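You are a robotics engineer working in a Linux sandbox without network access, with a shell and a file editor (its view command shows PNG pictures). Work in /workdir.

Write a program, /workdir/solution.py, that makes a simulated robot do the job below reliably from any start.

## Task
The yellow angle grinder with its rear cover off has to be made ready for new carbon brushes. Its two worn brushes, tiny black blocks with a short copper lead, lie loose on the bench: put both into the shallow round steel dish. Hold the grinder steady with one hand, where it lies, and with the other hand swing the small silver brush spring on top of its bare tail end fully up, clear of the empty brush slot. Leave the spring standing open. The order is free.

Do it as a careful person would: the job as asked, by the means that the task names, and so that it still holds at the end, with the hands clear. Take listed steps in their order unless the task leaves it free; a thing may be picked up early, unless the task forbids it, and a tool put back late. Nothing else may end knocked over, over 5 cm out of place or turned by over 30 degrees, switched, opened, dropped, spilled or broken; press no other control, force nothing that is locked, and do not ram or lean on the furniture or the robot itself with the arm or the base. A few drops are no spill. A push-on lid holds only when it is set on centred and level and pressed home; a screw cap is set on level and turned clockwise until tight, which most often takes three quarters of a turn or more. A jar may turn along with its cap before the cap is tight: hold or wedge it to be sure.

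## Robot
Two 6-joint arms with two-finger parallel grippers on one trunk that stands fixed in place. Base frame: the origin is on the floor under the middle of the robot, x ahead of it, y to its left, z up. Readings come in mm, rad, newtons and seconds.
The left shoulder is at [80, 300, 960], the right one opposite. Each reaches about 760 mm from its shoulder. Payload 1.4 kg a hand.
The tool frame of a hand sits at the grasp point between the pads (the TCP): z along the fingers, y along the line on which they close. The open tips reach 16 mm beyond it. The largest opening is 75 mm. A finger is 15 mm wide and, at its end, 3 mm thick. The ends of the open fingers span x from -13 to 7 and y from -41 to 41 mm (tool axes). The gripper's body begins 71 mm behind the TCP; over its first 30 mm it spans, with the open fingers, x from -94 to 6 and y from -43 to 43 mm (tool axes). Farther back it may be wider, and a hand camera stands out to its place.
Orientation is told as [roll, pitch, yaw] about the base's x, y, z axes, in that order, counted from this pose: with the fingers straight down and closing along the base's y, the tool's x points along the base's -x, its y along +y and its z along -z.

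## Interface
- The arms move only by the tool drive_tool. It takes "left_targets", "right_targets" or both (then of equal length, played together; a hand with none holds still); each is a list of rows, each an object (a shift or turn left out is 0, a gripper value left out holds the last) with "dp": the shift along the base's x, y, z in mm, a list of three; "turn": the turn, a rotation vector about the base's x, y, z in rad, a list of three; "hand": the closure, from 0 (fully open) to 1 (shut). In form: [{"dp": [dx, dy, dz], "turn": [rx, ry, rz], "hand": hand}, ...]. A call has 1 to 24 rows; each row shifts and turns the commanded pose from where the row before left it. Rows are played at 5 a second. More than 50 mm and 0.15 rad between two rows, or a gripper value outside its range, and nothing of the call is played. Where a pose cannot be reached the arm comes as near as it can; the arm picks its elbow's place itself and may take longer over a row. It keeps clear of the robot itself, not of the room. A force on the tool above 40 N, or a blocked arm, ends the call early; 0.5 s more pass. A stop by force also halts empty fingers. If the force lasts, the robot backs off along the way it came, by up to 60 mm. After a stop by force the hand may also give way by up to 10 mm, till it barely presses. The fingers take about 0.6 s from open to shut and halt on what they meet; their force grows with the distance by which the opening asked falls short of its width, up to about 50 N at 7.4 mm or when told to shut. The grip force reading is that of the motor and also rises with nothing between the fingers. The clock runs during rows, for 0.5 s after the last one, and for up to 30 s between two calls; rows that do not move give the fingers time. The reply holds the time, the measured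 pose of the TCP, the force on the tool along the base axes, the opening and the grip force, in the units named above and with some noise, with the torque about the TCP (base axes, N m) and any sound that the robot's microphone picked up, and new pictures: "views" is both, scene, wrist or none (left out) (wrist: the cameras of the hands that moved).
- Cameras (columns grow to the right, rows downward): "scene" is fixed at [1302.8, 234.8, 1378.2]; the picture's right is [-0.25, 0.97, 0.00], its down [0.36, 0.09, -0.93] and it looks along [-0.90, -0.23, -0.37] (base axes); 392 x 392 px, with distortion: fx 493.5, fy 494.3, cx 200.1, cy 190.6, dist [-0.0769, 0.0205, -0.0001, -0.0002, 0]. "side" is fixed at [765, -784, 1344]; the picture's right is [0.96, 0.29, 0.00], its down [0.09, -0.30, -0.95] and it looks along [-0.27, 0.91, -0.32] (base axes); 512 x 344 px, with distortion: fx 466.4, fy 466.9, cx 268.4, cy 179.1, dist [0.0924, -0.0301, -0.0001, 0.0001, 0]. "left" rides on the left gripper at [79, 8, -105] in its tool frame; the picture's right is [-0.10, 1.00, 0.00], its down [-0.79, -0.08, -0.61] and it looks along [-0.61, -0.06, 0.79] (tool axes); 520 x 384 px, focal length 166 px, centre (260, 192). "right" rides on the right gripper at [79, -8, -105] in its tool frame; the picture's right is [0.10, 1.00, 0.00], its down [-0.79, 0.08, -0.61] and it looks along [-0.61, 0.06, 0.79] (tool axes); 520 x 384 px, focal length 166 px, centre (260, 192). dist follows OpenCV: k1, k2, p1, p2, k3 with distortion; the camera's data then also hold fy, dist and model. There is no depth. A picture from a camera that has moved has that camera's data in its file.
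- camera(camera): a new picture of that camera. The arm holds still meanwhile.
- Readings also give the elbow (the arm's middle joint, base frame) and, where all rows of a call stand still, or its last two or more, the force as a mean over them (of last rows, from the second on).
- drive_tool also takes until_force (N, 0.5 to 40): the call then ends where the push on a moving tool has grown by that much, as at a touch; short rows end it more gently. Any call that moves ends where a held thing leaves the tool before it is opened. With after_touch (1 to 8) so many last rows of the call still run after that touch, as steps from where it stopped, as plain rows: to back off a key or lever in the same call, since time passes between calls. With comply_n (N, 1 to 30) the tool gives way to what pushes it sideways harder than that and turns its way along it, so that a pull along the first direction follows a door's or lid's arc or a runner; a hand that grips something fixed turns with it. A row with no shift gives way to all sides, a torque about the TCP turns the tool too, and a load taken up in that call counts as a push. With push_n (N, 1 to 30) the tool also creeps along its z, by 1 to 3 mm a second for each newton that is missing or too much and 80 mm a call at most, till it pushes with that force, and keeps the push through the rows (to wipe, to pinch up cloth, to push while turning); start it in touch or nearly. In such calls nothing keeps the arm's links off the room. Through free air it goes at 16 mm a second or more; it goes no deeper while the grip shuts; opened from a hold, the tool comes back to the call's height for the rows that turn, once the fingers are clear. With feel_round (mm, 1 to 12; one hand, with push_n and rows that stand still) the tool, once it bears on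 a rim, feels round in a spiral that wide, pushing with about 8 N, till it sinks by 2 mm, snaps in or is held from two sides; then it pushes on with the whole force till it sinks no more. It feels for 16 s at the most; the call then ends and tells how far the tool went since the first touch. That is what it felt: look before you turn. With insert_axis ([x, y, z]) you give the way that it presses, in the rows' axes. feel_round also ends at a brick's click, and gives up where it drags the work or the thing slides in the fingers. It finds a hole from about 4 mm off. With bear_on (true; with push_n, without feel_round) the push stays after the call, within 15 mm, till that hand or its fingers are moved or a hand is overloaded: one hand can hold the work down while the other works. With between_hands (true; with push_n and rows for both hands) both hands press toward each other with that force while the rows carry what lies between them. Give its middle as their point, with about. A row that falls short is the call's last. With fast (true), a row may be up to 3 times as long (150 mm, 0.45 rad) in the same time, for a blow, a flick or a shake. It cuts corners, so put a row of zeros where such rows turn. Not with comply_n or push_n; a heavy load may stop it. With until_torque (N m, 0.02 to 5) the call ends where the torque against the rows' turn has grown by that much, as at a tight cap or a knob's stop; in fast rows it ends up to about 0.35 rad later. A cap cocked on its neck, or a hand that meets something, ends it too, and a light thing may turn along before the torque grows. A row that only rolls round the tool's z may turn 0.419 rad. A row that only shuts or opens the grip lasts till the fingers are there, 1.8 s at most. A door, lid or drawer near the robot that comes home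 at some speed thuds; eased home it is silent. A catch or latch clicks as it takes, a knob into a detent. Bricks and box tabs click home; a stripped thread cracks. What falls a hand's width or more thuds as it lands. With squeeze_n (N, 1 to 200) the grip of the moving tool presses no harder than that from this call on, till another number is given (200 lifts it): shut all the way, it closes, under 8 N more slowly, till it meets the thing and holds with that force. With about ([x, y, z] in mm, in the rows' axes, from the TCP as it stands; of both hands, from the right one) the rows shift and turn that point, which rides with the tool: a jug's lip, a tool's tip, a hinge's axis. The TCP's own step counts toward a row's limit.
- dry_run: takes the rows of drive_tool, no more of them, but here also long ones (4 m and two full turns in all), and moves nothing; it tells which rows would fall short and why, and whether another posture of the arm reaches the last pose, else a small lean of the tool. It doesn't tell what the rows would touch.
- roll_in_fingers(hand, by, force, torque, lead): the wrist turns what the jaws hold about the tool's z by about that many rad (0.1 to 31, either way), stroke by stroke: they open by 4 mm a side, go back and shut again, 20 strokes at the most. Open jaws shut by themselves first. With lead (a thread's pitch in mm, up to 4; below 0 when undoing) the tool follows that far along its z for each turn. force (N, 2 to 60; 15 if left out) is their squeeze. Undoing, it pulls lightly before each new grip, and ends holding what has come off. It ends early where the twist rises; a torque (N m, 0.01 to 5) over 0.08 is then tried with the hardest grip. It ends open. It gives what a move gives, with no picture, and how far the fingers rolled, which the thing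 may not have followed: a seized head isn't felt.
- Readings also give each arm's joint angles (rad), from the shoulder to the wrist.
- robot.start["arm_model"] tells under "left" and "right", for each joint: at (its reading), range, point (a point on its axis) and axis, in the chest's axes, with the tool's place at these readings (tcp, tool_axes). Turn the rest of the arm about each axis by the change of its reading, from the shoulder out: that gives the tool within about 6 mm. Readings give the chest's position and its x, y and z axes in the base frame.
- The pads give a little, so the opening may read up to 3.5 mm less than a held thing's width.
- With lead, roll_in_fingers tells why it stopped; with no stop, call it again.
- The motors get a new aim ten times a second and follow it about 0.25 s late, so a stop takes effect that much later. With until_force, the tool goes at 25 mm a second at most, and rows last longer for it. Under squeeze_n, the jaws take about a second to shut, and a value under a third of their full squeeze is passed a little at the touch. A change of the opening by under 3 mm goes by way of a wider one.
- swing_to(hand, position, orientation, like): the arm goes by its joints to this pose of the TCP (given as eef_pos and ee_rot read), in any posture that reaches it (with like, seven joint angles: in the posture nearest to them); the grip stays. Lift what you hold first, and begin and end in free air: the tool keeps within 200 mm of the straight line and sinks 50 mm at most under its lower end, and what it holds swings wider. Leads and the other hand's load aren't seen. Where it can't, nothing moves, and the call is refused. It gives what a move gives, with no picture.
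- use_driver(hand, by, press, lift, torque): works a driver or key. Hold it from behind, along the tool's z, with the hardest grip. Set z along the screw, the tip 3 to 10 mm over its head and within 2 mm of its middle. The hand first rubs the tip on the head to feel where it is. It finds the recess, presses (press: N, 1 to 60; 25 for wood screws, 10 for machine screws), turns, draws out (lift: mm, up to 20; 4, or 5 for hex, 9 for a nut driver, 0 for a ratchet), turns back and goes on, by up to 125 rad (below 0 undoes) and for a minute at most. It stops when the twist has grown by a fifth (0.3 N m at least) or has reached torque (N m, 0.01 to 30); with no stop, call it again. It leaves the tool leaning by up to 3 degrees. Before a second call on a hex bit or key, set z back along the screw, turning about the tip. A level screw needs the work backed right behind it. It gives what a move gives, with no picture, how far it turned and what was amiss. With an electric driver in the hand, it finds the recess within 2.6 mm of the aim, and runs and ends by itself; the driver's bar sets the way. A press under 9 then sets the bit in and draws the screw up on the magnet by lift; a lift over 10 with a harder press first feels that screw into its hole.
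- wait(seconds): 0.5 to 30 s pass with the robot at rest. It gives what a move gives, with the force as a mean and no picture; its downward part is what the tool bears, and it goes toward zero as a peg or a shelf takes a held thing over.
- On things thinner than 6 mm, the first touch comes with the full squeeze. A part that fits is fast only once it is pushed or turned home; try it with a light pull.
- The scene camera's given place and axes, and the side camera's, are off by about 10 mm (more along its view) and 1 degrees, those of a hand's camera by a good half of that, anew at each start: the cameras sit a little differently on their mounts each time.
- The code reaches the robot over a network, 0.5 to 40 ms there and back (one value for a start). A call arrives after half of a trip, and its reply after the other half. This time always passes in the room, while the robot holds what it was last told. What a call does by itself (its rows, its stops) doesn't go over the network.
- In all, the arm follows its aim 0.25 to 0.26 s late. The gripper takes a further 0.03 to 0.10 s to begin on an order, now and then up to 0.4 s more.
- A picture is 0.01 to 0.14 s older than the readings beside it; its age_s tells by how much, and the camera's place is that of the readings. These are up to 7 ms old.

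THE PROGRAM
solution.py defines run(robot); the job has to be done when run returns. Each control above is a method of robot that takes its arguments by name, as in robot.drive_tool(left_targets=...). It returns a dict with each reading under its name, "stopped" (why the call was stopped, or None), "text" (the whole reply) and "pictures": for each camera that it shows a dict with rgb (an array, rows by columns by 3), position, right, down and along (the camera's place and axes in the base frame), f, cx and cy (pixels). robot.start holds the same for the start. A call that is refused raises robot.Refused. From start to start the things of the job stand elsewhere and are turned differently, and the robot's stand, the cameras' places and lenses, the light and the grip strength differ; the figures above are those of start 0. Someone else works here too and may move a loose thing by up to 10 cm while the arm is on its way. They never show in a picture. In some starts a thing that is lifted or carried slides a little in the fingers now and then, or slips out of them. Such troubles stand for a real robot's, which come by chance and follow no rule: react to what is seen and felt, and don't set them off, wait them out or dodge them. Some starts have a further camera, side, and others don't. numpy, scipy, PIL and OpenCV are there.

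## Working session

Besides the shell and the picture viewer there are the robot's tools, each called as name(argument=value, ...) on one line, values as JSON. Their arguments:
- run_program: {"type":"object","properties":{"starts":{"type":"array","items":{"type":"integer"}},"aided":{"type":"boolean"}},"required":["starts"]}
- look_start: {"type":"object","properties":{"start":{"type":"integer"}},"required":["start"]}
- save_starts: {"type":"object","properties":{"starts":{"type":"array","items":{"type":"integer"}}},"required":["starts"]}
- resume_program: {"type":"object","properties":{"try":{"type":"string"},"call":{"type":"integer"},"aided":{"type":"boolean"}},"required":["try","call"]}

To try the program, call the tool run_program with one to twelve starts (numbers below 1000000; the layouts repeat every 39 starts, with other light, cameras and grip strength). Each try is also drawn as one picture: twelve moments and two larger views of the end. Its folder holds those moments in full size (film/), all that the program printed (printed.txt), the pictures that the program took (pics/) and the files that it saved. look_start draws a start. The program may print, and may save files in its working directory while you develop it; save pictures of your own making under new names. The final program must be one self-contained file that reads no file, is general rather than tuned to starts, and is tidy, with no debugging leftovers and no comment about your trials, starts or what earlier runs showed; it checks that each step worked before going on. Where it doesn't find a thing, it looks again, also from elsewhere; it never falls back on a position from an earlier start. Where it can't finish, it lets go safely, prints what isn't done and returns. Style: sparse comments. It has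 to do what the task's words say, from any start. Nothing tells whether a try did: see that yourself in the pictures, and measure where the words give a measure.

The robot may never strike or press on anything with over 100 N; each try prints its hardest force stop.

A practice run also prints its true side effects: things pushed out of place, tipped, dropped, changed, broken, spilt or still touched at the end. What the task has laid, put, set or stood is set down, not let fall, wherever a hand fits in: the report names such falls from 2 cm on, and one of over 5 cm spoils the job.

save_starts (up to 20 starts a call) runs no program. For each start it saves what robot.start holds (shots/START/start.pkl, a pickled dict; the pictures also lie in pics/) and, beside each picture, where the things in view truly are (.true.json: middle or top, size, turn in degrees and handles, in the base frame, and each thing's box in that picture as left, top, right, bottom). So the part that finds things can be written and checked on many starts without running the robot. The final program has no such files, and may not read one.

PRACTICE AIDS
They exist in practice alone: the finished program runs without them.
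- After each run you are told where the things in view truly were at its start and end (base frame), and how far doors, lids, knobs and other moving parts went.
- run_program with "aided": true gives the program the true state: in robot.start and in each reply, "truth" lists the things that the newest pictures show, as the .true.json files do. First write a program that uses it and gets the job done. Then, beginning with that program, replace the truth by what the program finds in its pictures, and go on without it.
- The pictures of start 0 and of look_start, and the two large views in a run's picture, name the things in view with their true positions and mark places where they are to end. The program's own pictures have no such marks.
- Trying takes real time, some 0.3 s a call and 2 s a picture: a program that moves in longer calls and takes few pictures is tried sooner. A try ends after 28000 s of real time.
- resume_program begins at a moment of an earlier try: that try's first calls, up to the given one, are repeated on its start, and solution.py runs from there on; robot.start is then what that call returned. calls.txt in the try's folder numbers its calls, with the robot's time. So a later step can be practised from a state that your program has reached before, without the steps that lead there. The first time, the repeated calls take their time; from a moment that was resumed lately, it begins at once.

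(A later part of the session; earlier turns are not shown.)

run_program(starts=[225,226,228,233])

```text
start 225: the program ran to its end; ended at 392 s after 221 calls; force stops 0; side effects: none; picture: runs/051_start225/film.png
truly, at the start (base frame, mm): worn carbon brush middle [676.0, -173.0, 927.0], turned 45.0 degrees; steel parts dish middle [665.0, -70.0, 941.0], turned -90.0 degrees; used carbon brush middle [650.0, -226.0, 927.0], turned -90.0 degrees; angle grinder middle [531.0, 32.0, 959.0], turned 0.0 degrees; solder spool middle [509.0, 292.0, 938.0], turned -90.0 degrees; cross-head screwdriver middle [519.0, -213.0, 928.0], turned -66.0 degrees; rear cover middle [530.0, -391.0, 950.0], turned 1.0 degrees; guard clamp lever middle [509.0, 171.0, 955.0], turned to -0.0 degrees (shut 0.0, open 70.0); side handle middle [464.0, 510.0, 941.0], turned 172.0 degrees; flange nut middle [530.0, 148.0, 933.0], turned -90.0 degrees; worn grinding disc middle [530.0, 148.0, 938.0], turned -90.0 degrees; grinder spindle middle [530.0, 147.0, 940.0], turned to 0.0 degrees (shut 0.0, open 360.0); soldering gun middle [587.0, 507.0, 936.0], turned -103.0 degrees; disc guard middle [540.0, 119.0, 940.0], turned to -0.0 degrees (shut -40.0, open 40.0); spindle lock button middle [520.0, 107.0, 1002.0], slid to -0.0 (shut 0.0, open 4.0); tape measure middle [635.0, 281.0, 937.0], turned -87.0 degrees
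truly, at the end (base frame, mm): worn carbon brush middle [670.0, -42.0, 939.0], turned 93.0 degrees; steel parts dish middle [665.0, -70.0, 941.0], turned -90.0 degrees; used carbon brush middle [655.0, -62.0, 941.0], turned -73.0 degrees; angle grinder middle [531.0, 32.0, 959.0], turned 1.0 degrees; solder spool middle [509.0, 292.0, 938.0], turned -90.0 degrees; rear cover middle [530.0, -390.0, 950.0], turned 2.0 degrees; cross-head screwdriver middle [519.0, -212.0, 928.0], turned -67.0 degrees; guard clamp lever middle [509.0, 171.0, 955.0], turned to -0.0 degrees (shut 0.0, open 70.0); spindle lock button middle [520.0, 107.0, 1002.0], slid to -0.0 (shut 0.0, open 4.0); tape lock slider middle [599.0, 284.0, 937.0], slid to 0.0 (shut 0.0, open 6.0); tape hook middle [603.0, 298.0, 937.0], slid to -0.0 (shut 0.0, open 48.0); worn grinding disc middle [530.0, 147.0, 938.0], turned -90.0 degrees; soldering gun middle [587.0, 507.0, 936.0], turned -103.0 degrees; tape measure middle [635.0, 281.0, 937.0], turned -87.0 degrees; side handle middle [464.0, 510.0, 941.0], turned 172.0 degrees; disc guard middle [540.0, 119.0, 940.0], turned to -0.0 degrees (shut -40.0, open 40.0)
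truly, parts that move: guard clamp lever turns from 0 (shut) to 70 (open) degrees: -0 at the start, -0 to -0 on the way, -0 at the end; grinder spindle turns from 0 (shut) to 360 (open) degrees: 0 at the start, 0 to 0 on the way, 0 at the end; disc guard turns from -40 (shut) to 40 (open) degrees: -0 at the start, -0 to -0 on the way, -0 at the end; spindle lock button slides from 0 (shut) to 4 (open) mm: -0 at the start, -0 to -0 on the way, -0 at the end; grinder switch slides from 0 (shut) to 12 (open) mm: -0 at the start, -0 to -0 on the way, -0 at the end; tape lock slider slides from 0 (shut) to 6 (open) mm: 0 at the start, 0 to 0 on the way, 0 at the end; tape hook slides from 0 (shut) to 48 (open) mm: -0 at the start, -0 to -0 on the way, -0 at the end; spare switch rocker turns from -10 (shut) to 10 (open) degrees: -10 at the start, -10 to -10 on the way, -10 at the end
leads 2 pinches 2 shut 6.6 4.1 releases 2 hold 55.2 pushes 20 watch 8 79 79

start 226: the program ran to its end; ended at 511 s after 285 calls; force stops 0; side effects: none; picture: runs/051_start226/film.png
truly, at the start (base frame, mm): worn carbon brush middle [598.0, -202.0, 927.0], turned -25.0 degrees; steel parts dish middle [677.0, 32.0, 941.0], turned 88.0 degrees; used carbon brush middle [650.0, -126.0, 927.0], turned -90.0 degrees; angle grinder middle [531.0, 132.0, 959.0], turned 0.0 degrees; solder spool middle [509.0, 392.0, 938.0], turned -90.0 degrees; worn grinding disc middle [530.0, 248.0, 938.0], turned -90.0 degrees; rear cover middle [530.0, -291.0, 950.0], turned 1.0 degrees; disc guard middle [540.0, 219.0, 940.0], turned to -0.0 degrees (shut -40.0, open 40.0); spindle lock button middle [520.0, 207.0, 1002.0], slid to -0.0 (shut 0.0, open 4.0); cover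 screw middle [519.0, -458.0, 923.0], turned -140.0 degrees; cross-head screwdriver middle [519.0, -113.0, 928.0], turned -66.0 degrees; tape lock slider middle [599.0, 384.0, 937.0], slid to 0.0 (shut 0.0, open 6.0); tape hook middle [603.0, 398.0, 937.0], slid to -0.0 (shut 0.0, open 48.0); grinder switch middle [565.0, 121.0, 963.0], slid to -0.0 (shut 0.0, open 12.0); grinder cord middle [629.0, -381.0, 929.0]; tape measure middle [635.0, 381.0, 937.0], turned -87.0 degrees
truly, at the end (base frame, mm): worn carbon brush middle [690.0, 3.0, 937.0], turned 124.0 degrees; steel parts dish middle [677.0, 31.0, 941.0], turned 86.0 degrees; used carbon brush middle [685.0, 37.0, 941.0], turned -131.0 degrees; angle grinder middle [531.0, 132.0, 959.0], turned 0.0 degrees; spindle lock button middle [520.0, 207.0, 1002.0], slid to -0.0 (shut 0.0, open 4.0); guard clamp lever middle [510.0, 271.0, 955.0], turned to -0.0 degrees (shut 0.0, open 70.0); worn grinding disc middle [530.0, 248.0, 938.0], turned -90.0 degrees; rear cover middle [530.0, -290.0, 950.0], turned 2.0 degrees; solder spool middle [509.0, 392.0, 938.0], turned -90.0 degrees; disc guard middle [540.0, 218.0, 940.0], turned to -0.0 degrees (shut -40.0, open 40.0); tape lock slider middle [599.0, 384.0, 937.0], slid to 0.0 (shut 0.0, open 6.0); tape hook middle [603.0, 398.0, 937.0], slid to -0.0 (shut 0.0, open 48.0); cross-head screwdriver middle [519.0, -112.0, 928.0], turned -67.0 degrees; grinder switch middle [565.0, 121.0, 963.0], slid to -0.0 (shut 0.0, open 12.0); tape measure middle [635.0, 381.0, 937.0], turned -87.0 degrees; grinder cord middle [629.0, -380.0, 928.0]
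truly, parts that move: disc guard turns from -40 (shut) to 40 (open) degrees: -0 at the start, -0 to -0 on the way, -0 at the end; spindle lock button slides from 0 (shut) to 4 (open) mm: -0 at the start, -0 to -0 on the way, -0 at the end; tape lock slider slides from 0 (shut) to 6 (open) mm: 0 at the start, 0 to 0 on the way, 0 at the end; tape hook slides from 0 (shut) to 48 (open) mm: -0 at the start, -0 to -0 on the way, -0 at the end; grinder switch slides from 0 (shut) to 12 (open) mm: -0 at the start, -0 to -0 on the way, -0 at the end; guard clamp lever turns from 0 (shut) to 70 (open) degrees: -0 at the start, -0 to -0 on the way, -0 at the end; brush box flap turns from 0 (shut) to 130 (open) degrees: -0 at the start, -0 to -0 on the way, -0 at the end; spare switch rocker turns from -10 (shut) to 10 (open) degrees: -10 at the start, -10 to -10 on the way, -10 at the end
leads 3 pinches 2 shut 3.9 4.3 releases 2 hold 54.1 pushes 16 17 watch 3 23 81 78

start 228: the program ran to its end; ended at 472 s after 247 calls; force stops 0; side effects: none; picture: runs/051_start228/film.png
truly, at the start (base frame, mm): worn carbon brush middle [687.0, -147.0, 927.0], turned -93.0 degrees; steel parts dish middle [665.0, 30.0, 941.0], turned -90.0 degrees; used carbon brush middle [650.0, -126.0, 927.0], turned -90.0 degrees; angle grinder middle [531.0, 132.0, 959.0], turned 0.0 degrees; guard clamp lever middle [509.0, 271.0, 955.0], turned to -0.0 degrees (shut 0.0, open 70.0); solder spool middle [509.0, 392.0, 938.0], turned -90.0 degrees; rear cover middle [530.0, -291.0, 950.0], turned 1.0 degrees; worn grinding disc middle [530.0, 248.0, 938.0], turned -90.0 degrees; disc guard middle [540.0, 219.0, 940.0], turned to -0.0 degrees (shut -40.0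, open 40.0); spindle lock button middle [520.0, 207.0, 1002.0], slid to -0.0 (shut 0.0, open 4.0); cover screw middle [519.0, -458.0, 923.0], turned -140.0 degrees; cross-head screwdriver middle [519.0, -113.0, 928.0], turned -66.0 degrees; tape hook middle [603.0, 398.0, 937.0], slid to -0.0 (shut 0.0, open 48.0); grinder switch middle [565.0, 121.0, 963.0], slid to -0.0 (shut 0.0, open 12.0); grinder cord middle [629.0, -381.0, 929.0]; tape measure middle [635.0, 381.0, 937.0], turned -87.0 degrees
truly, at the end (base frame, mm): worn carbon brush middle [634.0, 20.0, 941.0], turned -45.0 degrees; steel parts dish middle [665.0, 30.0, 941.0], turned -90.0 degrees; used carbon brush middle [680.0, 34.0, 941.0], turned -135.0 degrees; angle grinder middle [531.0, 132.0, 959.0], turned 0.0 degrees; spindle lock button middle [520.0, 207.0, 1002.0], slid to -0.0 (shut 0.0, open 4.0); guard clamp lever middle [509.0, 271.0, 955.0], turned to -0.0 degrees (shut 0.0, open 70.0); rear cover middle [530.0, -290.0, 950.0], turned 2.0 degrees; worn grinding disc middle [530.0, 248.0, 938.0], turned -90.0 degrees; solder spool middle [509.0, 392.0, 938.0], turned -90.0 degrees; disc guard middle [540.0, 219.0, 940.0], turned to -0.0 degrees (shut -40.0, open 40.0); cross-head screwdriver middle [519.0, -112.0, 928.0], turned -67.0 degrees; tape lock slider middle [599.0, 384.0, 937.0], slid to 0.0 (shut 0.0, open 6.0); tape hook middle [603.0, 398.0, 937.0], slid to -0.0 (shut 0.0, open 48.0); grinder switch middle [565.0, 121.0, 963.0], slid to -0.0 (shut 0.0, open 12.0); grinder cord middle [629.0, -380.0, 928.0]; tape measure middle [635.0, 381.0, 937.0], turned -87.0 degrees
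truly, parts that move: guard clamp lever turns from 0 (shut) to 70 (open) degrees: -0 at the start, -0 to -0 on the way, -0 at the end; disc guard turns from -40 (shut) to 40 (open) degrees: -0 at the start, -0 to -0 on the way, -0 at the end; spindle lock button slides from 0 (shut) to 4 (open) mm: -0 at the start, -0 to -0 on the way, -0 at the end; tape hook slides from 0 (shut) to 48 (open) mm: -0 at the start, -0 to -0 on the way, -0 at the end; grinder switch slides from 0 (shut) to 12 (open) mm: -0 at the start, -0 to -0 on the way, -0 at the end; tape lock slider slides from 0 (shut) to 6 (open) mm: 0 at the start, 0 to 0 on the way, 0 at the end; brush box flap turns from 0 (shut) to 130 (open) degrees: -0 at the start, -0 to -0 on the way, -0 at the end; spare switch rocker turns from -10 (shut) to 10 (open) degrees: -10 at the start, -10 to -10 on the way, -10 at the end
leads 5 pinches 2 shut 4.1 7.3 releases 2 hold  pushes  watch 7
Not done: the spring does not stand fully open (the gear head cannot b

start 233: the program ran to its end; ended at 1120 s after 640 calls; force stops 0; side effects: none; picture: runs/051_start233/film.png
truly, at the start (base frame, mm): worn carbon brush middle [736.0, -42.0, 927.0], turned 112.0 degrees; steel parts dish middle [675.0, 55.0, 941.0], turned 180.0 degrees; used carbon brush middle [650.0, -126.0, 927.0], turned -90.0 degrees; angle grinder middle [531.0, 132.0, 959.0], turned 0.0 degrees; guard clamp lever middle [509.0, 271.0, 955.0], turned to -0.0 degrees (shut 0.0, open 70.0); solder spool middle [509.0, 392.0, 938.0], turned -90.0 degrees; rear cover middle [530.0, -291.0, 950.0], turned 1.0 degrees; worn grinding disc middle [530.0, 248.0, 938.0], turned -90.0 degrees; disc guard middle [540.0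, 219.0, 940.0], turned to -0.0 degrees (shut -40.0, open 40.0); cover screw middle [519.0, -458.0, 923.0], turned -140.0 degrees; spindle lock button middle [520.0, 207.0, 1002.0], slid to -0.0 (shut 0.0, open 4.0); cross-head screwdriver middle [519.0, -113.0, 928.0], turned -66.0 degrees; tape lock slider middle [599.0, 384.0, 937.0], slid to 0.0 (shut 0.0, open 6.0); grinder switch middle [565.0, 121.0, 963.0], slid to -0.0 (shut 0.0, open 12.0); grinder cord middle [629.0, -381.0, 929.0]; tape measure middle [635.0, 381.0, 937.0], turned -87.0 degrees
truly, at the end (base frame, mm): worn carbon brush middle [796.0, -35.0, 923.0], turned 15.0 degrees; steel parts dish middle [680.0, 69.0, 941.0], turned -167.0 degrees; used carbon brush middle [679.0, 67.0, 942.0], turned 165.0 degrees; angle grinder middle [531.0, 132.0, 959.0], turned 1.0 degrees; spindle lock button middle [520.0, 207.0, 1002.0], slid to -0.0 (shut 0.0, open 4.0); guard clamp lever middle [509.0, 271.0, 955.0], turned to -0.0 degrees (shut 0.0, open 70.0); rear cover middle [530.0, -290.0, 950.0], turned 2.0 degrees; worn grinding disc middle [529.0, 247.0, 938.0], turned -89.0 degrees; solder spool middle [509.0, 392.0, 938.0], turned -90.0 degrees; disc guard middle [540.0, 218.0, 940.0], turned to -0.0 degrees (shut -40.0, open 40.0); cross-head screwdriver middle [519.0, -112.0, 928.0], turned -67.0 degrees; tape lock slider middle [599.0, 384.0, 937.0], slid to 0.0 (shut 0.0, open 6.0); tape hook middle [603.0, 398.0, 937.0], slid to -0.0 (shut 0.0, open 48.0); grinder switch middle [566.0, 121.0, 963.0], slid to -0.0 (shut 0.0, open 12.0); tape measure middle [635.0, 381.0, 937.0], turned -87.0 degrees; grinder cord middle [630.0, -380.0, 928.0]
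truly, parts that move: guard clamp lever turns from 0 (shut) to 70 (open) degrees: -0 at the start, -0 to -0 on the way, -0 at the end; disc guard turns from -40 (shut) to 40 (open) degrees: -0 at the start, -0 to -0 on the way, -0 at the end; spindle lock button slides from 0 (shut) to 4 (open) mm: -0 at the start, -0 to -0 on the way, -0 at the end; tape lock slider slides from 0 (shut) to 6 (open) mm: 0 at the start, 0 to 0 on the way, 0 at the end; grinder switch slides from 0 (shut) to 12 (open) mm: -0 at the start, -0 to -0 on the way, -0 at the end; tape hook slides from 0 (shut) to 48 (open) mm: -0 at the start, -0 to -0 on the way, -0 at the end; brush box flap turns from 0 (shut) to 130 (open) degrees: -0 at the start, -0 to -0 on the way, -0 at the end; spare switch rocker turns from -10 (shut) to 10 (open) degrees: -10 at the start, -10 to -10 on the way, -10 at the end
leads 14 pinches 14 shut 6.6 0.0 0.0 0.0 0.0 0.0 0.0 0.7 0.0 releases 1 hold 57.2 pushes 42 19 watch 5 48 83 82
Not done: the brushes are not both in the dish (a brush cannot be pick
```

```bash
cd /workdir; ls runs | tail -20; cat runs/051_start228/dbg.txt | tail -60; wc -l src/*.py
```

```text
044_start181
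045_start170
045_start183
045_start184
045_start186
045_start187
045_start188
045_start189
045_start191
045_start192
045_start193
046_start176
047_start188
048_start188
049_start170
050_start170
051_start225
051_start226
051_start228
051_start233
map 919.6740043653597 [664.   22.  962.7] 0.6731097565803359 [539.3  59.2 975.1  -0. ] 0.4932953790034196
<map_room call 42>

lead 0.42 [ 650. -140.  932.] False right 3 dish  0.28 [0.62 bulk 0.00 copper 0.20 block 0.94] close 0.62 [-0.5  0.6  0.3] u [268.   0.   0.]
pinch cost 0.01 lean 0.83 tilt -0.29 open 17 bend 0.84 gap 16.2 [-0.3 -0.3 -2.8] others 0
sight [0.1 0.3 0.7] 1.40 [-0.1  0.1  0.2] 1.58 [ 0.6  0.4 -0.3] [ 0.1 -0.7  0.7] shut 4.1 lifted 4.1
release cost 0.03 lean 1.07 tilt -0.43 bend 0.85 gap 11.1 [ 7.7  1.5 30. ]
dish [ 2.  0. -2.] 0.46 down [ 0.5  0.4 -0.1] 4.1
dish [2. 2. 0.] 0.80 0.45 [ 13.   2. -18.] 0.03 [-60. -13. -26.] 
lead 0.35 [702. 309. 929.] False left 3 dish  0.14 [0.50 bulk 0.54 copper 0.06 block 1.00] close 0.00 [ 0.4 -0.6 -2.9] u [313.   0.  90.]

lead 0.32 [685. 326. 932.] False left 3 dish  0.08 [0.53 bulk 0.49 copper 0.85 block 0.91] close 0.01 [ 3.2  0.5 -6. ] u [213.   0. -90.]

lead 0.18 [ 720. -100.  920.] True right 4 dish [ 2. -2. -2.] 0.63 
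lead 0.23 [ 686. -159.  932.] False right 3 dish  0.16 [0.35 bulk 0.01 copper 0.16 block 0.95] close 0.35 [-0.4 -0.3 -0.7] w [268.   0.   0.]
pinch cost 0.01 lean 0.83 tilt 0.40 open 15 bend 0.85 gap 15.6 [-0.2 -0.2 -2.9] others 313
sight [-0.1  0.5 -0.8] 1.16 [-0.  -0.1  0.1] 1.46 [ 0.6 -0.7 -0.5] [-0.2 -0.   1.1] shut 7.3 lifted 7.3
release cost 0.19 lean 0.95 tilt -0.01 bend 0.83 gap 9.0 [-26.5  -6.9  30. ]
dish [ 4.  4. -4.] 0.47 down [0.4 0.9 0.1] 7.1
dish [ 2.  2. -2.] 0.87 0.49 [-26. -12. -16.] 0.48 [ 14.   2. -20.] <stow_brushes call 179>
watch [-1.1  1.2 -2.   0. ] 0.81 7 0.26
body [-1.7  4.7  2.3 -0. ] 0.47
above 0.12 body [0.7 4.  1.8 0. ] 0.57
above 0.11 body [0.9 2.3 2.1 0. ] 0.54
above 0.14 Not done: the spring does not stand fully open (the gear head cannot be gripped).
<open_spring call 245>
<withdraw call 247>
  502 src/a_core.py
  100 src/b_room.py
  241 src/c_find.py
  192 src/d_rig.py
   51 src/e_map.py
  265 src/f_brush.py
  178 src/g_spring.py
   21 src/h_run.py
 1550 total
```

```bash
cd /workdir; cat src/a_core.py src/b_room.py
```

```text
"""Put the worn brushes into the dish, then hold the grinder and open its brush spring.

All lengths are in mm and all angles in rad.  The arms' readings are off by
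several degrees, so each arm is calibrated against its own camera as it goes.
"""
import functools

import cv2
import numpy as np
from scipy import ndimage, signal, sparse
from scipy.optimize import least_squares, minimize
from scipy.sparse.csgraph import connected_components
from scipy.spatial import cKDTree
from scipy.spatial.transform import Rotation

UP = np.array([0.0, 0.0, 1.0])
FINGERS_DOWN = np.diag([-1.0, 1.0, -1.0])
MAX_OPENING, PUSH_OPENING, FINGER_SPHERES = 75.0, 26.0, 46
# Along a finger: z, half its thickness, and the x of its slanted edge.
FINGER_SECTIONS = [(13, 2, -7), (7, 2.5, -10), (0, 3.2, -13), (-8, 4, -20), (-17, 5, -30), (-27, 6.3, -42),
                   (-38, 7.7, -55), (-50, 9.2, -70), (-62, 11, -86)]
FINGERTIP_OUTLINE = np.array([[-5.5, 0, 14.3], [5.5, 0.3, 15.3], [5.5, 2.5, 15.3], [7.5, 6, -4.7]])

PINCH_POINT, PINCH_OPENINGS, TIP_END, TIP_HALF_WIDTH = np.array([0.5, 0, 12.0]), (12.0, 22.0), 15.5, 5.5
BARRED = 100.0

WORKSPACE = (260, -560), (900, 520)
# First looks of the right hand, mirrored for the left: bearing, reach and height; swing, lean and roll.
LOOKS = [(0.3, 350, 1120, -0.7, 1.3, -1.0), (0.1, 470, 1100, 0.6, 0.6, -1.2), (0.1, 510, 1110, 0.3, 0.6, -1.5),
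         (0.0, 660, 1120, 0.5, 1.3, -1.1), (0.5, 540, 1110, -0.2, 0.8, -1.5), (0.45, 500, 1100, 0.0, 0.7, 0.0),
         (0.4, 510, 1120, -0.6, 0.7, 1.3), (0.7, 510, 1120, -0.3, 1.2, 1.5), (0.0, 380, 1110, 0.6, 0.7, 1.5)]
DISH_RADIUS, DISH_HEIGHT, DISH_FLOOR = 74.0, 41.0, 14.0
TRAVEL_GAP, RELEASE_HEIGHT, RELEASE_OPENING = 32.0, DISH_FLOOR + 16, 13.0
# Weights of the log colours, and the limits of their sum.
MATERIALS = {"brass": ([0.9, 0.7, -0.9], (-0.3, 1)), "brass on steel": ([0, 1, -1], (-0.1, 0.6)),
             "carbon": ([-1.2, -0.4, 0.6], (-0.1, 0.8)), "copper": ([1, -1.25, 0.25], (0, 1))}
# The brushes, from the middle of the terminal: the block's middle, its half size, and the course of the lead.
BRUSH_FORMS = [([-7.6, 0, -10.7], [4, 2.5, 2], [[-6.5, 0, -8.7], [-6.3, 0, -2.3], [-4.8, 0, -0.3], [-2.5, 0, 0]]),
               ([-8.8, 0, -8.1], [5.3, 2.5, 4], [[-3.5, 0, -7.1], [-1.8, 0, -6.7], [-0.2, 0, -5.1], [0.2, 0, -2.5]])]
TERMINAL_HALF_SIZE = np.array([1.9, 2.4, 1.9])

# The grinder's frame: the origin is the top of the spring's post, y runs toward the gear head.
GRINDER_TILT, POST_HEIGHT = np.radians(8.6), 53.0
GRINDER_AXIS = np.array([-5.0, 0.0, -25.5])
BODY_SECTIONS = np.array([[-60, 17, 28], [-40, 18, 30], [-20, 20, 32], [15, 33, 33], [32, 33, 33],
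                          [50, 33, 33], [68, 33, 33], [82, 33, 33], [114, 35, 42]], float)
BODY_END, HEAD_GRIP = 123.0, (-5, 182, -15)
SPRING_SHUT, SPRING_SWING, SPRING_LENGTH, SPRING_LEVEL = np.radians(-118.5), np.radians(80), 10.1, -0.5
SPRING_OPEN, PUSH_END, FINGERTIP_THICKNESS = np.radians(74), 7.3, 2.8
# Patches on top of the tail: x from and to, y from and to, z, and how much red they show.
HOLDER_PATCHES = [(-9, 0, -5.8, -5.7, -2.8, 1), (-9, 0, -15.8, -15.7, -2.8, 1), (-9, -8.9, -14.4, -6, -2.8, 1),
                  (-0.5, -0.4, -14.4, -6, -2.8, 1), (-7.15, -2, -13.8, -7, -2.8, 0), (-8.4, -1, -17.8, -17.7, -2.8, 0),
                  (-11, -10.9, -14.4, -6, -2.8, 0), (1.5, 1.6, -14.4, -6, -2.8, 0), (-0.3, 0, 0, 0.1, 0, 1)]
TAIL_PATCHES = HOLDER_PATCHES + [(-18.5, -16, -26, 1, -4.3, 1), (6, 8.5, -22, 1, -4.3, 1), (-20, 10, -27.5, -26, -7, 1),
                                 (-13, 3, -22, -19, -6.8, 0), (-8, -4, -3, 0, -6, 0)]


class Failure(Exception):
    """A step could not be carried out."""


# ---------------------------------------------------------------- geometry

def turn(vector):
    return Rotation.from_rotvec(vector).as_matrix()


def turn_vector(matrix):
    return Rotation.from_matrix(matrix).as_rotvec()


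def unit(v):
    return v / np.linalg.norm(v, axis=-1, keepdims=True)


def wrap(angle):
    return (angle + np.pi) % (2 * np.pi) - np.pi


def heading(angle):
    return np.stack([np.cos(angle), np.sin(angle), np.zeros_like(angle)], -1)


def skew(v):
    s = np.zeros(v.shape[:-1] + (3, 3))
    s[..., 0, 1], s[..., 0, 2], s[..., 1, 2] = -v[..., 2], v[..., 1], -v[..., 0]
    return s - np.swapaxes(s, -1, -2)


def grid(*axes):
    return np.stack(np.meshgrid(*axes, indexing="ij"), -1).reshape(-1, len(axes))


def box(middle, half_size, step):
    """Points that fill a box."""
    return middle + grid(*(np.linspace(-h, h, max(2, 1 + round(2 * h / step))) for h in half_size))


def polyline(corners):
    return np.vstack([np.linspace(a, b, 4, endpoint=False) for a, b in zip(corners, corners[1:])])


def attitude(azimuth, lean, roll=0.0):
    """Tool axes with the fingers leaning out of the vertical toward the azimuth."""
    angles = np.stack(np.broadcast_arrays(azimuth, -np.asarray(lean), -np.asarray(roll)), -1)
    return Rotation.from_euler("ZYZ", angles).as_matrix() @ FINGERS_DOWN


# -------------------------------------------------------------------- arms

class Arm:
    """Kinematics of one arm, and what has been learnt about its errors."""

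    BACKLASH = np.radians([0.13, 0, 0, 0, 0, 0])

    def __init__(self, start, name):
        self.name = name
        model = start["arm_model"][name]
        chest, axes = np.array(start["chest position"]), np.array(start["chest axes"])
        self.joints = [i for i, a in enumerate(model["axis"]) if np.any(a)]
        self.zero = np.array(model["at"])[self.joints]
        self.limits = np.array(model["range"])[self.joints]
        self.points = np.array(model["point"])[self.joints] @ axes + chest
        self.axes = unit(np.array(model["axis"])[self.joints] @ axes)
        self.tcp = np.array(model["tcp"]) @ axes + chest
        self.tool = turn(turn_vector((np.array(model["tool_axes"]) @ axes).T))
        p, a = self.points, self.axes
        wrist = p[5] + a[5] * ((p[4] - p[5]) @ a[5])
        self.wrist_in_tool = (wrist - self.tcp) @ self.tool
        self.lengths = [np.linalg.norm(v) for v in (p[2] - p[1], p[3] - p[2], wrist - p[3])]
        self.shape_zero = self._shape(self.tcp, self.tool)[0]
        self.signs = np.sign([wrap(self._shape(*self.forward(self.zero + 0.05 * e)[:2])[0]
                                   - self.shape_zero) @ e for e in np.eye(6)])

        self.q, self.play = self.zero, np.zeros(6)
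        self.read(start)
        self.play = np.zeros(6)
        picture = start["pictures"][name]
        position, rotation = self.forward(self.q)[:2]
        camera = turn(turn_vector(np.array([picture[k] for k in ("right", "down", "along")]).T))
        self.focal, self.centre = picture["f"], np.array([picture["cx"], picture["cy"]]) - 0.5
        self.picture_shape = picture["rgb"].shape[:2]
        self.lens_nominal = (picture["position"] - position) @ rotation, rotation.T @ camera
        # Joint offsets, sag under gravity, shift and turn of the camera on its mount.
        self.calibration = np.zeros(18)
        self.aim = self.home = self.q.copy()
        self.way = np.zeros(6)

    def read(self, reply):
        self.position = np.array(reply[self.name + "_eef_pos"])
        self.rotation = Rotation.from_euler("xyz", reply[self.name + "_ee_rot"]).as_matrix() @ FINGERS_DOWN
        self.opening = reply[self.name + "_gripper_width"]
        self.force = np.array(reply[self.name + "_force"])
        q = np.array(reply[self.name + "_joint angles"])[self.joints]
        position, rotation, points, axes = self.forward(q)
        jacobian = np.vstack([np.cross(axes, position - points).T / 0.1, axes.T / 1e-3, np.eye(6) / 1e-3])
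        error = np.r_[(self.position - position) / 0.1, turn_vector(self.rotation @ rotation.T) / 1e-3, np.zeros(6)]
        q = q + np.linalg.lstsq(jacobian, error, rcond=None)[0]
        self.q, self.play = q, np.clip(self.play - (q - self.q), -self.BACKLASH, self.BACKLASH)

    def forward(self, q):
        """Tool position and axes, and each joint's point and axis."""
        rotation, shift, points, axes = np.eye(3), np.zeros(3), [], []
        for point, axis, step in zip(self.points, self.axes, turn(self.axes * (q - self.zero)[:, None])):
            points.append(rotation @ point + shift)
            axes.append(rotation @ axis)
            shift = shift + rotation @ (point - step @ point)
            rotation = rotation @ step
        return rotation @ self.tcp + shift, rotation @ self.tool, np.array(points), np.array(axes)

    def _shape(self, position, rotation):
        """The six geometric angles of the arm for tool poses, and the cosine of the elbow's bend."""
        upper, fore, hand = self.lengths
        wrist = position + rotation @ self.wrist_in_tool - self.points[0]
        azimuth = np.arctan2(wrist[..., 1], wrist[..., 0])
        out, side = heading(azimuth), heading(azimuth + np.pi / 2)
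        x, z = rotation[..., 0], rotation[..., 2]
        lean = np.arctan2((z * out).sum(-1), -z[..., 2])
        shoulder = self.points[1] - self.points[0]
        r = np.hypot(wrist[..., 0], wrist[..., 1]) - np.hypot(*shoulder[:2]) - hand * np.sin(lean)
        h = wrist[..., 2] - shoulder[2] + hand * np.cos(lean)
        stretch = (r * r + h * h - upper ** 2 - fore ** 2) / (2 * upper * fore)
        bend = np.arccos(np.clip(stretch, -1, 1))
        rise = np.arctan2(r, h) - np.arctan2(fore * np.sin(bend), upper + fore * np.cos(bend))
        across = unit(np.cross(side, z))
        roll = np.arctan2((x * np.cross(z, across)).sum(-1), (x * across).sum(-1))
        swing = np.arcsin(np.clip((z * side).sum(-1), -1, 1))
        return np.stack([azimuth, rise, bend, np.pi - lean - rise - bend, swing, roll], -1), stretch

    def inverse(self, position, rotation):
        """Motor angles that truly bring the tool to these poses, and their margin to the arm's limits."""
        shape, stretch = self._shape(position, rotation)
        q = self.zero + self.signs * wrap(shape - self.shape_zero) - self.calibration[:6] - self.play
        if q.ndim == 1:
            q = q - self.calibration[6:12] * self.levers(q)
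        margin = np.minimum(q - self.limits[:, 0], self.limits[:, 1] - q).min(-1)
        return q, np.minimum(margin, (0.975 - stretch) * 2)

    def levers(self, q):
        """How strongly the hand's weight loads each joint."""
        position, rotation, points, axes = self.forward(q)
        load = np.cross(position + rotation @ [-45.0, 0.0, -110.0] - points, -UP)
        return (load * axes).sum(1) / [400, 400, 400, 130, 55, 55]

    def true_angles(self, q):
        return q + self.calibration[:6] + self.calibration[6:12] * self.levers(q) + self.play

    def pose(self, q=None):
        return self.forward(self.true_angles(self.q if q is None else q))[:2]

    def locate(self, point):
        position, rotation = self.pose()
        return position + rotation @ point

    def lens(self):
        """The camera's place and axes in the tool frame."""
        place, axes = self.lens_nominal
        return place + self.calibration[12:15], axes @ turn(self.calibration[15:])

    def free_mask(self, opening):
        """The part of the camera's picture that the hand itself does not hide."""
        mask, (place, axes) = np.full(self.picture_shape, 255, np.uint8), self.lens()
        finger = np.array([[8, -2, 18], [-8, -2, 18], [8, 5, 18], [12, 24, -62], [14, 22, -76], [-92, -4, -66]])
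        parts = [grid([-95, 12], [-50, 50], [-88, -62]), grid([-80, -8], [-35, 35], [-150, -85])]
        for part in parts + [(finger + [0, opening / 2, 0]) * [1, side, 1] for side in (-1, 1)]:
            local = (part - place) @ axes
            pixels = local[:, :2] / np.maximum(local[:, 2:], 10) * self.focal + self.centre
            cv2.fillConvexPoly(mask, cv2.convexHull(pixels.round().astype(np.int32)), 0)
        return mask

    def raised(self, q, angle):
        """The same posture, lifted at the shoulder."""
        return q - angle * self.signs[1] * np.eye(6)[1]

    def reach(self, point):
        return np.hypot(*(point - self.points[0])[:2])

    def azimuth(self, point):
        d = np.asarray(point) - self.points[0]
        return np.arctan2(d[..., 1], d[..., 0])


# ------------------------------------------------- pictures and calibration

class View:
    """A picture of a hand camera and the place it was taken from."""

    def __init__(self, arm, picture):
        self.arm, self.rgb, self.f, self.centre = arm, picture["rgb"], arm.focal, arm.centre
        self.q, self.opening, self.levers = arm.q + arm.play, arm.opening, arm.levers(arm.q)
        self.play = np.zeros(6)
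        self.place()
        self.free = arm.free_mask(arm.opening)
        self.light = np.log(self.rgb.astype(np.float32).mean(2) + 10)

    def yellow(self):
        red, green, blue = cv2.split(self.rgb.astype(np.float32))
        return np.clip((np.minimum(red, 1.4 * green) - blue) / (red + 25) * 4 - 1.2, 0, 1)

    def contrast(self):
        """For each material, how much more like it each pixel is than its surroundings."""
        ratio = np.log((self.rgb + np.float32(10)) / (cv2.medianBlur(self.rgb, 41) + np.float32(10)))
        return {name: (ratio @ np.float32(weights)).clip(*limits) for name, (weights, limits) in MATERIALS.items()}

    def foreign(self):
        """How surely each pixel shows something other than the bench around it."""
        small = cv2.resize(self.rgb, None, fx=0.25, fy=0.25, interpolation=cv2.INTER_AREA)
        bench = cv2.resize(cv2.medianBlur(small, 25), self.rgb.shape[1::-1])
        ratio = np.log((cv2.GaussianBlur(self.rgb.astype(np.float32), (0, 0), 0.6) + 4) / (bench + 4.0))
        blue, bright = ratio[..., 2] - ratio[..., 0], ratio.mean(2)
        sign = np.max([blue / 0.16, -blue / 0.35, np.abs(bright) / 0.8], 0).clip(0, 1)
        return ndimage.grey_closing(sign.astype(np.float32), 3)

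    def place(self):
        """Update the pose; return its derivatives by the joints' play and by the calibration."""
        arm = self.arm
        q = self.q + arm.calibration[:6] + arm.calibration[6:12] * self.levers + self.play
        self.tool_position, self.tool_rotation, points, axes = arm.forward(q)
        place, lens = arm.lens()
        self.position = self.tool_position + self.tool_rotation @ place
        self.rotation = self.tool_rotation @ lens
        by_joint = np.vstack([np.cross(axes, self.position - points).T, axes.T])
        by_mount = np.zeros((6, 6))
        by_mount[:3, :3], by_mount[3:, 3:] = self.tool_rotation, self.rotation
        return by_joint, np.hstack([by_joint, by_joint * self.levers, by_mount])

    def project(self, points):
        local = (points - self.position) @ self.rotation
        depth = np.maximum(local[..., 2:], 1e-3)
        return local[..., :2] / depth * self.f + self.centre

    def rays(self, pixels):
        plane = (pixels - self.centre) / self.f
< truncated lines 297-348 >
... self.information = np.diag(np.tile(self.SPREAD, len(arms)) ** -2.0)
        self.learnt = self.information
        self.restart()

    def restart(self):
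        """Forget the features but keep what they told about the arms."""
        self.mean = np.concatenate([arm.calibration for arm in self.arms])
        self.information = self.learnt
        self.views, self.links, self.first = [], [], [0]

    def add(self, view):
        grey = cv2.cvtColor(view.rgb, cv2.COLOR_RGB2GRAY)
        grey = (255 * (grey / 255.0) ** 0.7).astype(np.uint8)
        keys, words = self.sift.detectAndCompute(grey, cv2.erode(view.free, np.ones((21, 21), np.uint8)))
        view.pixels = np.array([k.pt for k in keys]).reshape(-1, 2)
        view.words = np.sqrt(words / words.sum(1, keepdims=True)) if keys else np.zeros((0, 128))
        gaps = [np.linalg.norm(v.position - view.position) + 150 * np.linalg.norm(v.rotation - view.rotation)
                for v in self.views]
        for i in np.argsort(gaps)[:8]:
            self.links.append(self._match(self.views[i], view) + [self.first[i], self.first[-1]])
        self.views.append(view)
        self.first.append(self.first[-1] + len(view.pixels))

    def sight_fingers(self, arm):
        """Pin the camera on its mount by where the open fingertips show in its pictures."""
        views = [v for v in self.views if v.arm is arm and v.opening > MAX_OPENING - 2]
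        bright = np.percentile([v.rgb.mean(2) for v in views], 80, axis=0)
        image = ndimage.gaussian_filter(np.log(np.minimum(bright, np.percentile(bright, 60)) + 10), 0.7)
        view, k = views[0], 18 * self.arms.index(arm) + 12
        shifts = grid(np.arange(-7, 7, 0.1), np.arange(-7, 7, 0.1))
        for side in (-1, 1):
            outline = (FINGERTIP_OUTLINE + [0, MAX_OPENING / 2, 0]) * [1, side, 1]
            corners = view.project(view.tool_position + outline @ view.tool_rotation.T)
            contrast = np.zeros(len(shifts))
            for a, b in zip(corners, corners[1:]):
                normal = unit((b - a)[::-1] * [1, -1])
                normal *= np.sign(normal @ (a + b - 2 * corners.mean(0)))
                for point in np.linspace(a, b, 9)[1:-1]:
                    outside, inside = (ndimage.map_coordinates(image, (point + n + shifts).T[::-1], order=1)
                                       for n in (normal, -normal))
                    contrast += (outside - inside) / 21
            if contrast.max() < 0.12:
                continue
            place, axes = arm.lens()
            local = (outline[1] - place) @ axes
            by_local = np.c_[np.eye(2), -local[:2] / local[2]] * view.f / local[2]
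            jacobian = np.zeros((2, len(self.mean)))
            jacobian[:, k:k + 6] = by_local @ np.hstack([-axes.T, skew(local)])
            self._observe(jacobian, shifts[contrast.argmax()], 0.4)

    def level(self, slope):
        """Use the knowledge that the bench, which shows with this slope, is level."""
        jacobian = np.zeros((2, len(self.mean)))
        for view in self.views:
            k = 18 * self.arms.index(view.arm)
            jacobian[:, k:k + 18] += view.place()[1][3:5] / len(self.views)
        self._observe(jacobian, np.array([-slope[1], slope[0]]), 0.001)

    def _observe(self, jacobian, error, spread):
        error = error + jacobian @ (np.concatenate([arm.calibration for arm in self.arms]) - self.mean)
        self.information = self.information + jacobian.T @ jacobian / spread ** 2
        self.mean = self.mean + np.linalg.solve(self.information, jacobian.T @ error / spread ** 2)

    @staticmethod
    def _match(a, b):
        none = np.zeros((0, 2), int)
        if min(len(a.words), len(b.words)) < 15:
            return none
        likeness = a.words @ b.words.T
        second, best = np.partition(likeness, -2, axis=1)[:, -2:].T
        j = likeness.argmax(1)
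        i = np.nonzero((likeness.argmax(0)[j] == np.arange(len(j))) & (1 - best < 0.62 * (1 - second)) & (best > 0.9))[0]
        j = j[i]
        ra, rb, base = a.rays(a.pixels[i]), b.rays(b.pixels[j]), b.position - a.position
        plausible = np.linalg.norm(ra - rb, axis=1) < 0.15 + np.linalg.norm(base) / 50
        if np.linalg.norm(base) > 30:
            plausible &= (np.abs((unit(np.cross(base, ra)) * rb).sum(1)) < 0.15) & ((ra - rb) @ unit(base) > -0.15)
        i, j = i[plausible], j[plausible]
        if len(i) < 15:
            return none
        _, good = cv2.findEssentialMat((a.pixels[i] - a.centre) / a.f, (b.pixels[j] - b.centre) / b.f,
                                       np.eye(3), cv2.RANSAC, 0.999, 1 / a.f)
        return none if good is None or good.sum() < 14 else np.c_[i, j][good.ravel() > 0]

    def _tracks(self):
        """For each sighting of a feature: its view, its track and its pixel."""
        links, total = np.vstack(self.links), self.first[-1]
        label = connected_components(sparse.coo_matrix((np.ones(len(links)), links.T), (total, total)), False)[1]
        view = np.repeat(np.arange(len(self.views)), np.diff(self.first))
        keep = np.unique(label * len(self.views) + view, return_index=True)[1]
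        keep = keep[np.bincount(label[keep])[label[keep]] >= 2]
        track = np.unique(label[keep], return_inverse=True)[1]
        return view[keep], track, np.vstack([(v.pixels - v.centre) / v.f for v in self.views])[keep]

    def solve(self, rounds=4, doubt=1.5):
        """Refine everything; doubt is the pixel error still believed in the first round."""
        views, n = self.views, len(self.views)
        if not sum(map(len, self.links)):
            return
        index, track, seen = self._tracks()
        count, focal = track.max() + 1, views[0].f
        anchor = np.unique(track, return_index=True)[1]
        origin = np.array([v.position for v in views])[index[anchor]]
        basis = np.array([v.rotation for v in views])[index[anchor]]
        # Each feature is a direction from its first camera and an inverse depth.
        state = np.c_[seen[anchor], np.full(count, 1e-3)]

        def blocks(jacobian, columns, width):
            return sparse.bsr_matrix((jacobian, columns, np.arange(len(columns) + 1)),
                                     shape=(2 * len(columns), width * jacobian.shape[2])).tocsr()

        for step in range(-3, rounds):
            chain = np.zeros((6 * n, 6 * n + len(self.mean)))
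            for i, v in enumerate(views):
                k, rows = 6 * n + 18 * self.arms.index(v.arm), slice(6 * i, 6 * i + 6)
                chain[rows, rows], chain[rows, k:k + 18] = v.place()
            axes = np.array([v.rotation.T for v in views])[index]
            base = origin[track] - np.array([v.position for v in views])[index]
            by_state = np.concatenate([basis[track][:, :, :2], base[:, :, None]], 2)
            ray = np.einsum("nij,nj->ni", by_state, state[track]) + basis[track][:, :, 2]
            local = np.einsum("nij,nj->ni", axes, ray)
            depth = np.maximum(local[:, 2:], 0.05)
            error = (seen - local[:, :2] / depth) * focal
            size = np.linalg.norm(error, axis=1)
            scale = max(0.6, doubt * 0.7 ** step) * (30 if step == -3 else 1)
            weight = ((local[:, 2] > 0.05) / np.sqrt(1 + (size / scale) ** 2) / 0.4)[:, None]
            by_ray = (axes[:, :2] - local[:, :2, None] / depth[:, None] * axes[:, 2:]) * (weight * focal / depth)[:, None]
            by_point, residual = by_ray @ by_state, (error * weight).ravel()
            normal = np.tile(np.diag([1.0, 1.0, 1e4]), (count, 1, 1))
            np.add.at(normal, track, by_point.transpose(0, 2, 1) @ by_point)
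            inverse = sparse.bsr_matrix((np.linalg.inv(normal), np.arange(count), np.arange(count + 1))).tocsr()
            points = blocks(by_point, track, count)
            pull = points.T @ residual
            if step >= 0:
                cameras = blocks(np.concatenate([-by_ray * state[track, 2, None, None], by_ray @ skew(ray)], 2), index, n)
                mixed = cameras.T @ points
                reduced = (cameras.T @ cameras - mixed @ inverse @ mixed.T).toarray()
                prior = np.diag(np.r_[np.tile(self.PLAY, n) ** -2.0, np.zeros(len(self.mean))])
                prior[6 * n:, 6 * n:] = self.information
                away = np.concatenate([v.play for v in views] + [arm.calibration for arm in self.arms])
                away[6 * n:] -= self.mean
                covariance = np.linalg.inv(chain.T @ reduced @ chain + prior)
                change = covariance @ (chain.T @ (cameras.T @ residual - mixed @ (inverse @ pull)) - prior @ away)
                pull = pull - mixed.T @ (chain @ change)
                for v, d in zip(views, change[:6 * n].reshape(-1, 6)):
                    v.play += d
                for arm, d in zip(self.arms, change[6 * n:].reshape(-1, 18)):
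                    arm.calibration += d
            state += (inverse @ pull).reshape(-1, 3)
            state[:, 2] = state[:, 2].clip(-1e-4, 0.04)

        self.learnt = np.linalg.inv(covariance[6 * n:, 6 * n:])
        for i, v in enumerate(views):
            v.place()
            v.support = int(((index == i) & (size < 1)).sum())
# ---------------------------------------------------------------- the bench

def sweep_planes(views, area, heights):
    """For each cell the height at which the pictures agree best, and how well they agree there."""
    scores = []
    for height in heights:
        total, squares, count, count_squares = np.zeros((4,) + area.shape, np.float32)
        for view in views:
            image, seen = view.on_plane(view.light, area, height)
            steepness = np.clip(1.5 - area.distance(view.position) / max(view.position[2] - height, 1) / 2, 0, 1)
            weight = cv2.erode(seen.astype(np.uint8), np.ones((7, 7))) * steepness.astype(np.float32)
            detail = area.blur(image, 1.6) - area.blur(image, 6)
            detail *= weight / np.sqrt(area.blur(detail ** 2, 6) + 1e-5)
            total += detail
            squares += detail ** 2
            count += weight
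            count_squares += weight ** 2
        scores.append(area.blur(total ** 2 - squares, 5) / (area.blur(count ** 2 - count_squares, 5) + 1.5))
    scores = np.array(scores)
    best = scores.argmax(0).clip(1, len(heights) - 2)
    below, peak, above = (np.take_along_axis(scores, best[None] + k, 0)[0] for k in (-1, 0, 1))
    between = (above - below) / np.maximum(4 * peak - 2 * above - 2 * below, 1e-6)
    agreement = np.where(scores.max(0) > peak, 0, peak - scores.min(0).clip(0))
    return heights[best] + between.clip(-1, 1) * (heights[1] - heights[0]), agreement


def fit_bench(views, area, heights):
    """The height of the bench in the middle of the area, and its slope."""
    relief, score = sweep_planes(views, area, heights)
    sure = score > 0.25
    if sure.mean() < 0.03:
        raise Failure("the bench is not to be seen")
    relief, design = relief[sure], np.c_[np.ones(sure.sum()), area.xy[sure] - area.xy.mean((0, 1))]
    votes = [(np.abs(relief - height) < 5).sum() for height in heights]
    plane = np.array([heights[np.argmax(votes)], 0, 0])
    for scale in (6, 5, 4, 3, 2, 2, 1.5, 1.5, 1, 1, 1):
        weight = 1 / (1 + ((design @ plane - relief) / scale) ** 2)
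        plane = np.linalg.lstsq(design * weight[:, None], relief * weight, rcond=None)[0]
    return plane[0], plane[1:]


def hand_spheres(arm, opening):
    """Spheres that cover the hand (tool frame: x, y, z, radius), those of the fingers first."""
    finger = np.array([[x, radius, z, radius] for z, radius, edge in FINGER_SECTIONS
                       for x in np.linspace(edge + radius, 7 - radius, 2 + (z < -10))])
    fingers = ((finger + [0, opening / 2, 0, 0])[:, None] * [[1, 1, 1, 1], [1, -1, 1, 1]]).reshape(-1, 4)
    camera = arm.lens()[0]
    rest = [[-44, 0, -125, 40], [*arm.wrist_in_tool, 42], [*(camera + [3, 0, -4]), 17],
            [*(camera - [25, 0, 10]), 11], [*(camera - [50, 0, 15]), 11]]
    return np.vstack([fingers, grid([-74, -44, -14], [-24, 0, 24], [-90], [22]), rest])


class Room:
    """What stands on the bench, and how far the hands are from it."""

    STEP, LEVELS = 4.0, 44

    def __init__(self, views, bench, dish, grinder):
        self.bench, self.dish, self.grinder = bench, dish, grinder
        self.area = Area(*WORKSPACE, self.STEP)
        fine = Area(*WORKSPACE, self.STEP / 2)
        relief, score = sweep_planes(views, fine, bench + np.arange(-8, 104, 4.0))
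        self.bare = fine.blur((score > 0.25) & (np.abs(relief - bench) < 5), 20)[::2, ::2]
        relief = np.where(score > 0.25, relief - bench, 0)
        patches = ndimage.label((relief > 5) & (ndimage.morphological_gradient(relief, 3) < 5))[0]
        solid = ndimage.binary_dilation((patches > 0) & (np.bincount(patches.ravel())[patches] > 35))
        relief = ndimage.maximum_filter(np.where(solid, relief, 0), 2)[::2, ::2][:self.area.shape[0], :self.area.shape[1]]
        yellow = blend(views, lambda v: v.yellow, self.area, bench + 45) > 0.65
        relief = np.maximum(relief, 70 * ndimage.binary_opening(yellow, iterations=3))
        tops = np.dstack([self.area.xy, bench + relief])
        modelled = (self.area.distance(dish) < DISH_RADIUS + 14) | (self.from_grinder(tops) < 22)
        self.relief = np.where(modelled, 0, relief)
        free = self.relief[..., None] < 4 + self.STEP * np.arange(self.LEVELS)
        self.distance = ndimage.distance_transform_edt(free, self.STEP).astype(np.float32)

    def from_grinder(self, points):
        local = (points - self.grinder[:3]) @ grinder_axes(self.grinder[3]) - GRINDER_AXIS
        x, y, z = np.moveaxis(local, -1, 0)
        distances = [np.maximum(np.hypot(x, z) - radius, np.maximum(a - y, y - b))
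                     for a, b, radius in ((-80, 0, 25), (0, 100, 33), (100, 205, 41))]
        return np.min(distances + [np.maximum(np.hypot(x, y - 175) - 64, z + 18)], 0)

    def from_dish(self, points):
        radius, height = np.linalg.norm(points[..., :2] - self.dish[:2], axis=-1), points[..., 2] - self.bench
        wall = np.interp(height, [DISH_FLOOR, DISH_HEIGHT], [DISH_RADIUS - 13, DISH_RADIUS])
        return np.hypot(np.abs(radius - wall), np.maximum(height - DISH_HEIGHT, 0)) - 2

    def from_clutter(self, points):
        cells = (points - [*self.area.corner, self.bench + 4]) / self.STEP
        return ndimage.map_coordinates(self.distance, np.moveaxis(cells, -1, 0), order=1, mode="nearest")

    def on_bench(self, point):
        return ndimage.map_coordinates(self.bare, np.c_[(point[:2] - self.area.corner) / self.STEP], order=0)[0] > 0.15

    def gaps(self, points):
        return np.min([self.from_grinder(points), self.from_dish(points), self.from_clutter(points)], 0)

    def in_sight(self, target, eyes):
        """Whether nothing stands between the target and each of the eyes."""
        return self.gaps(target + unit(eyes - target)[:, None] * np.c_[np.arange(24, 110, 6)]).min(1) > 3
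```

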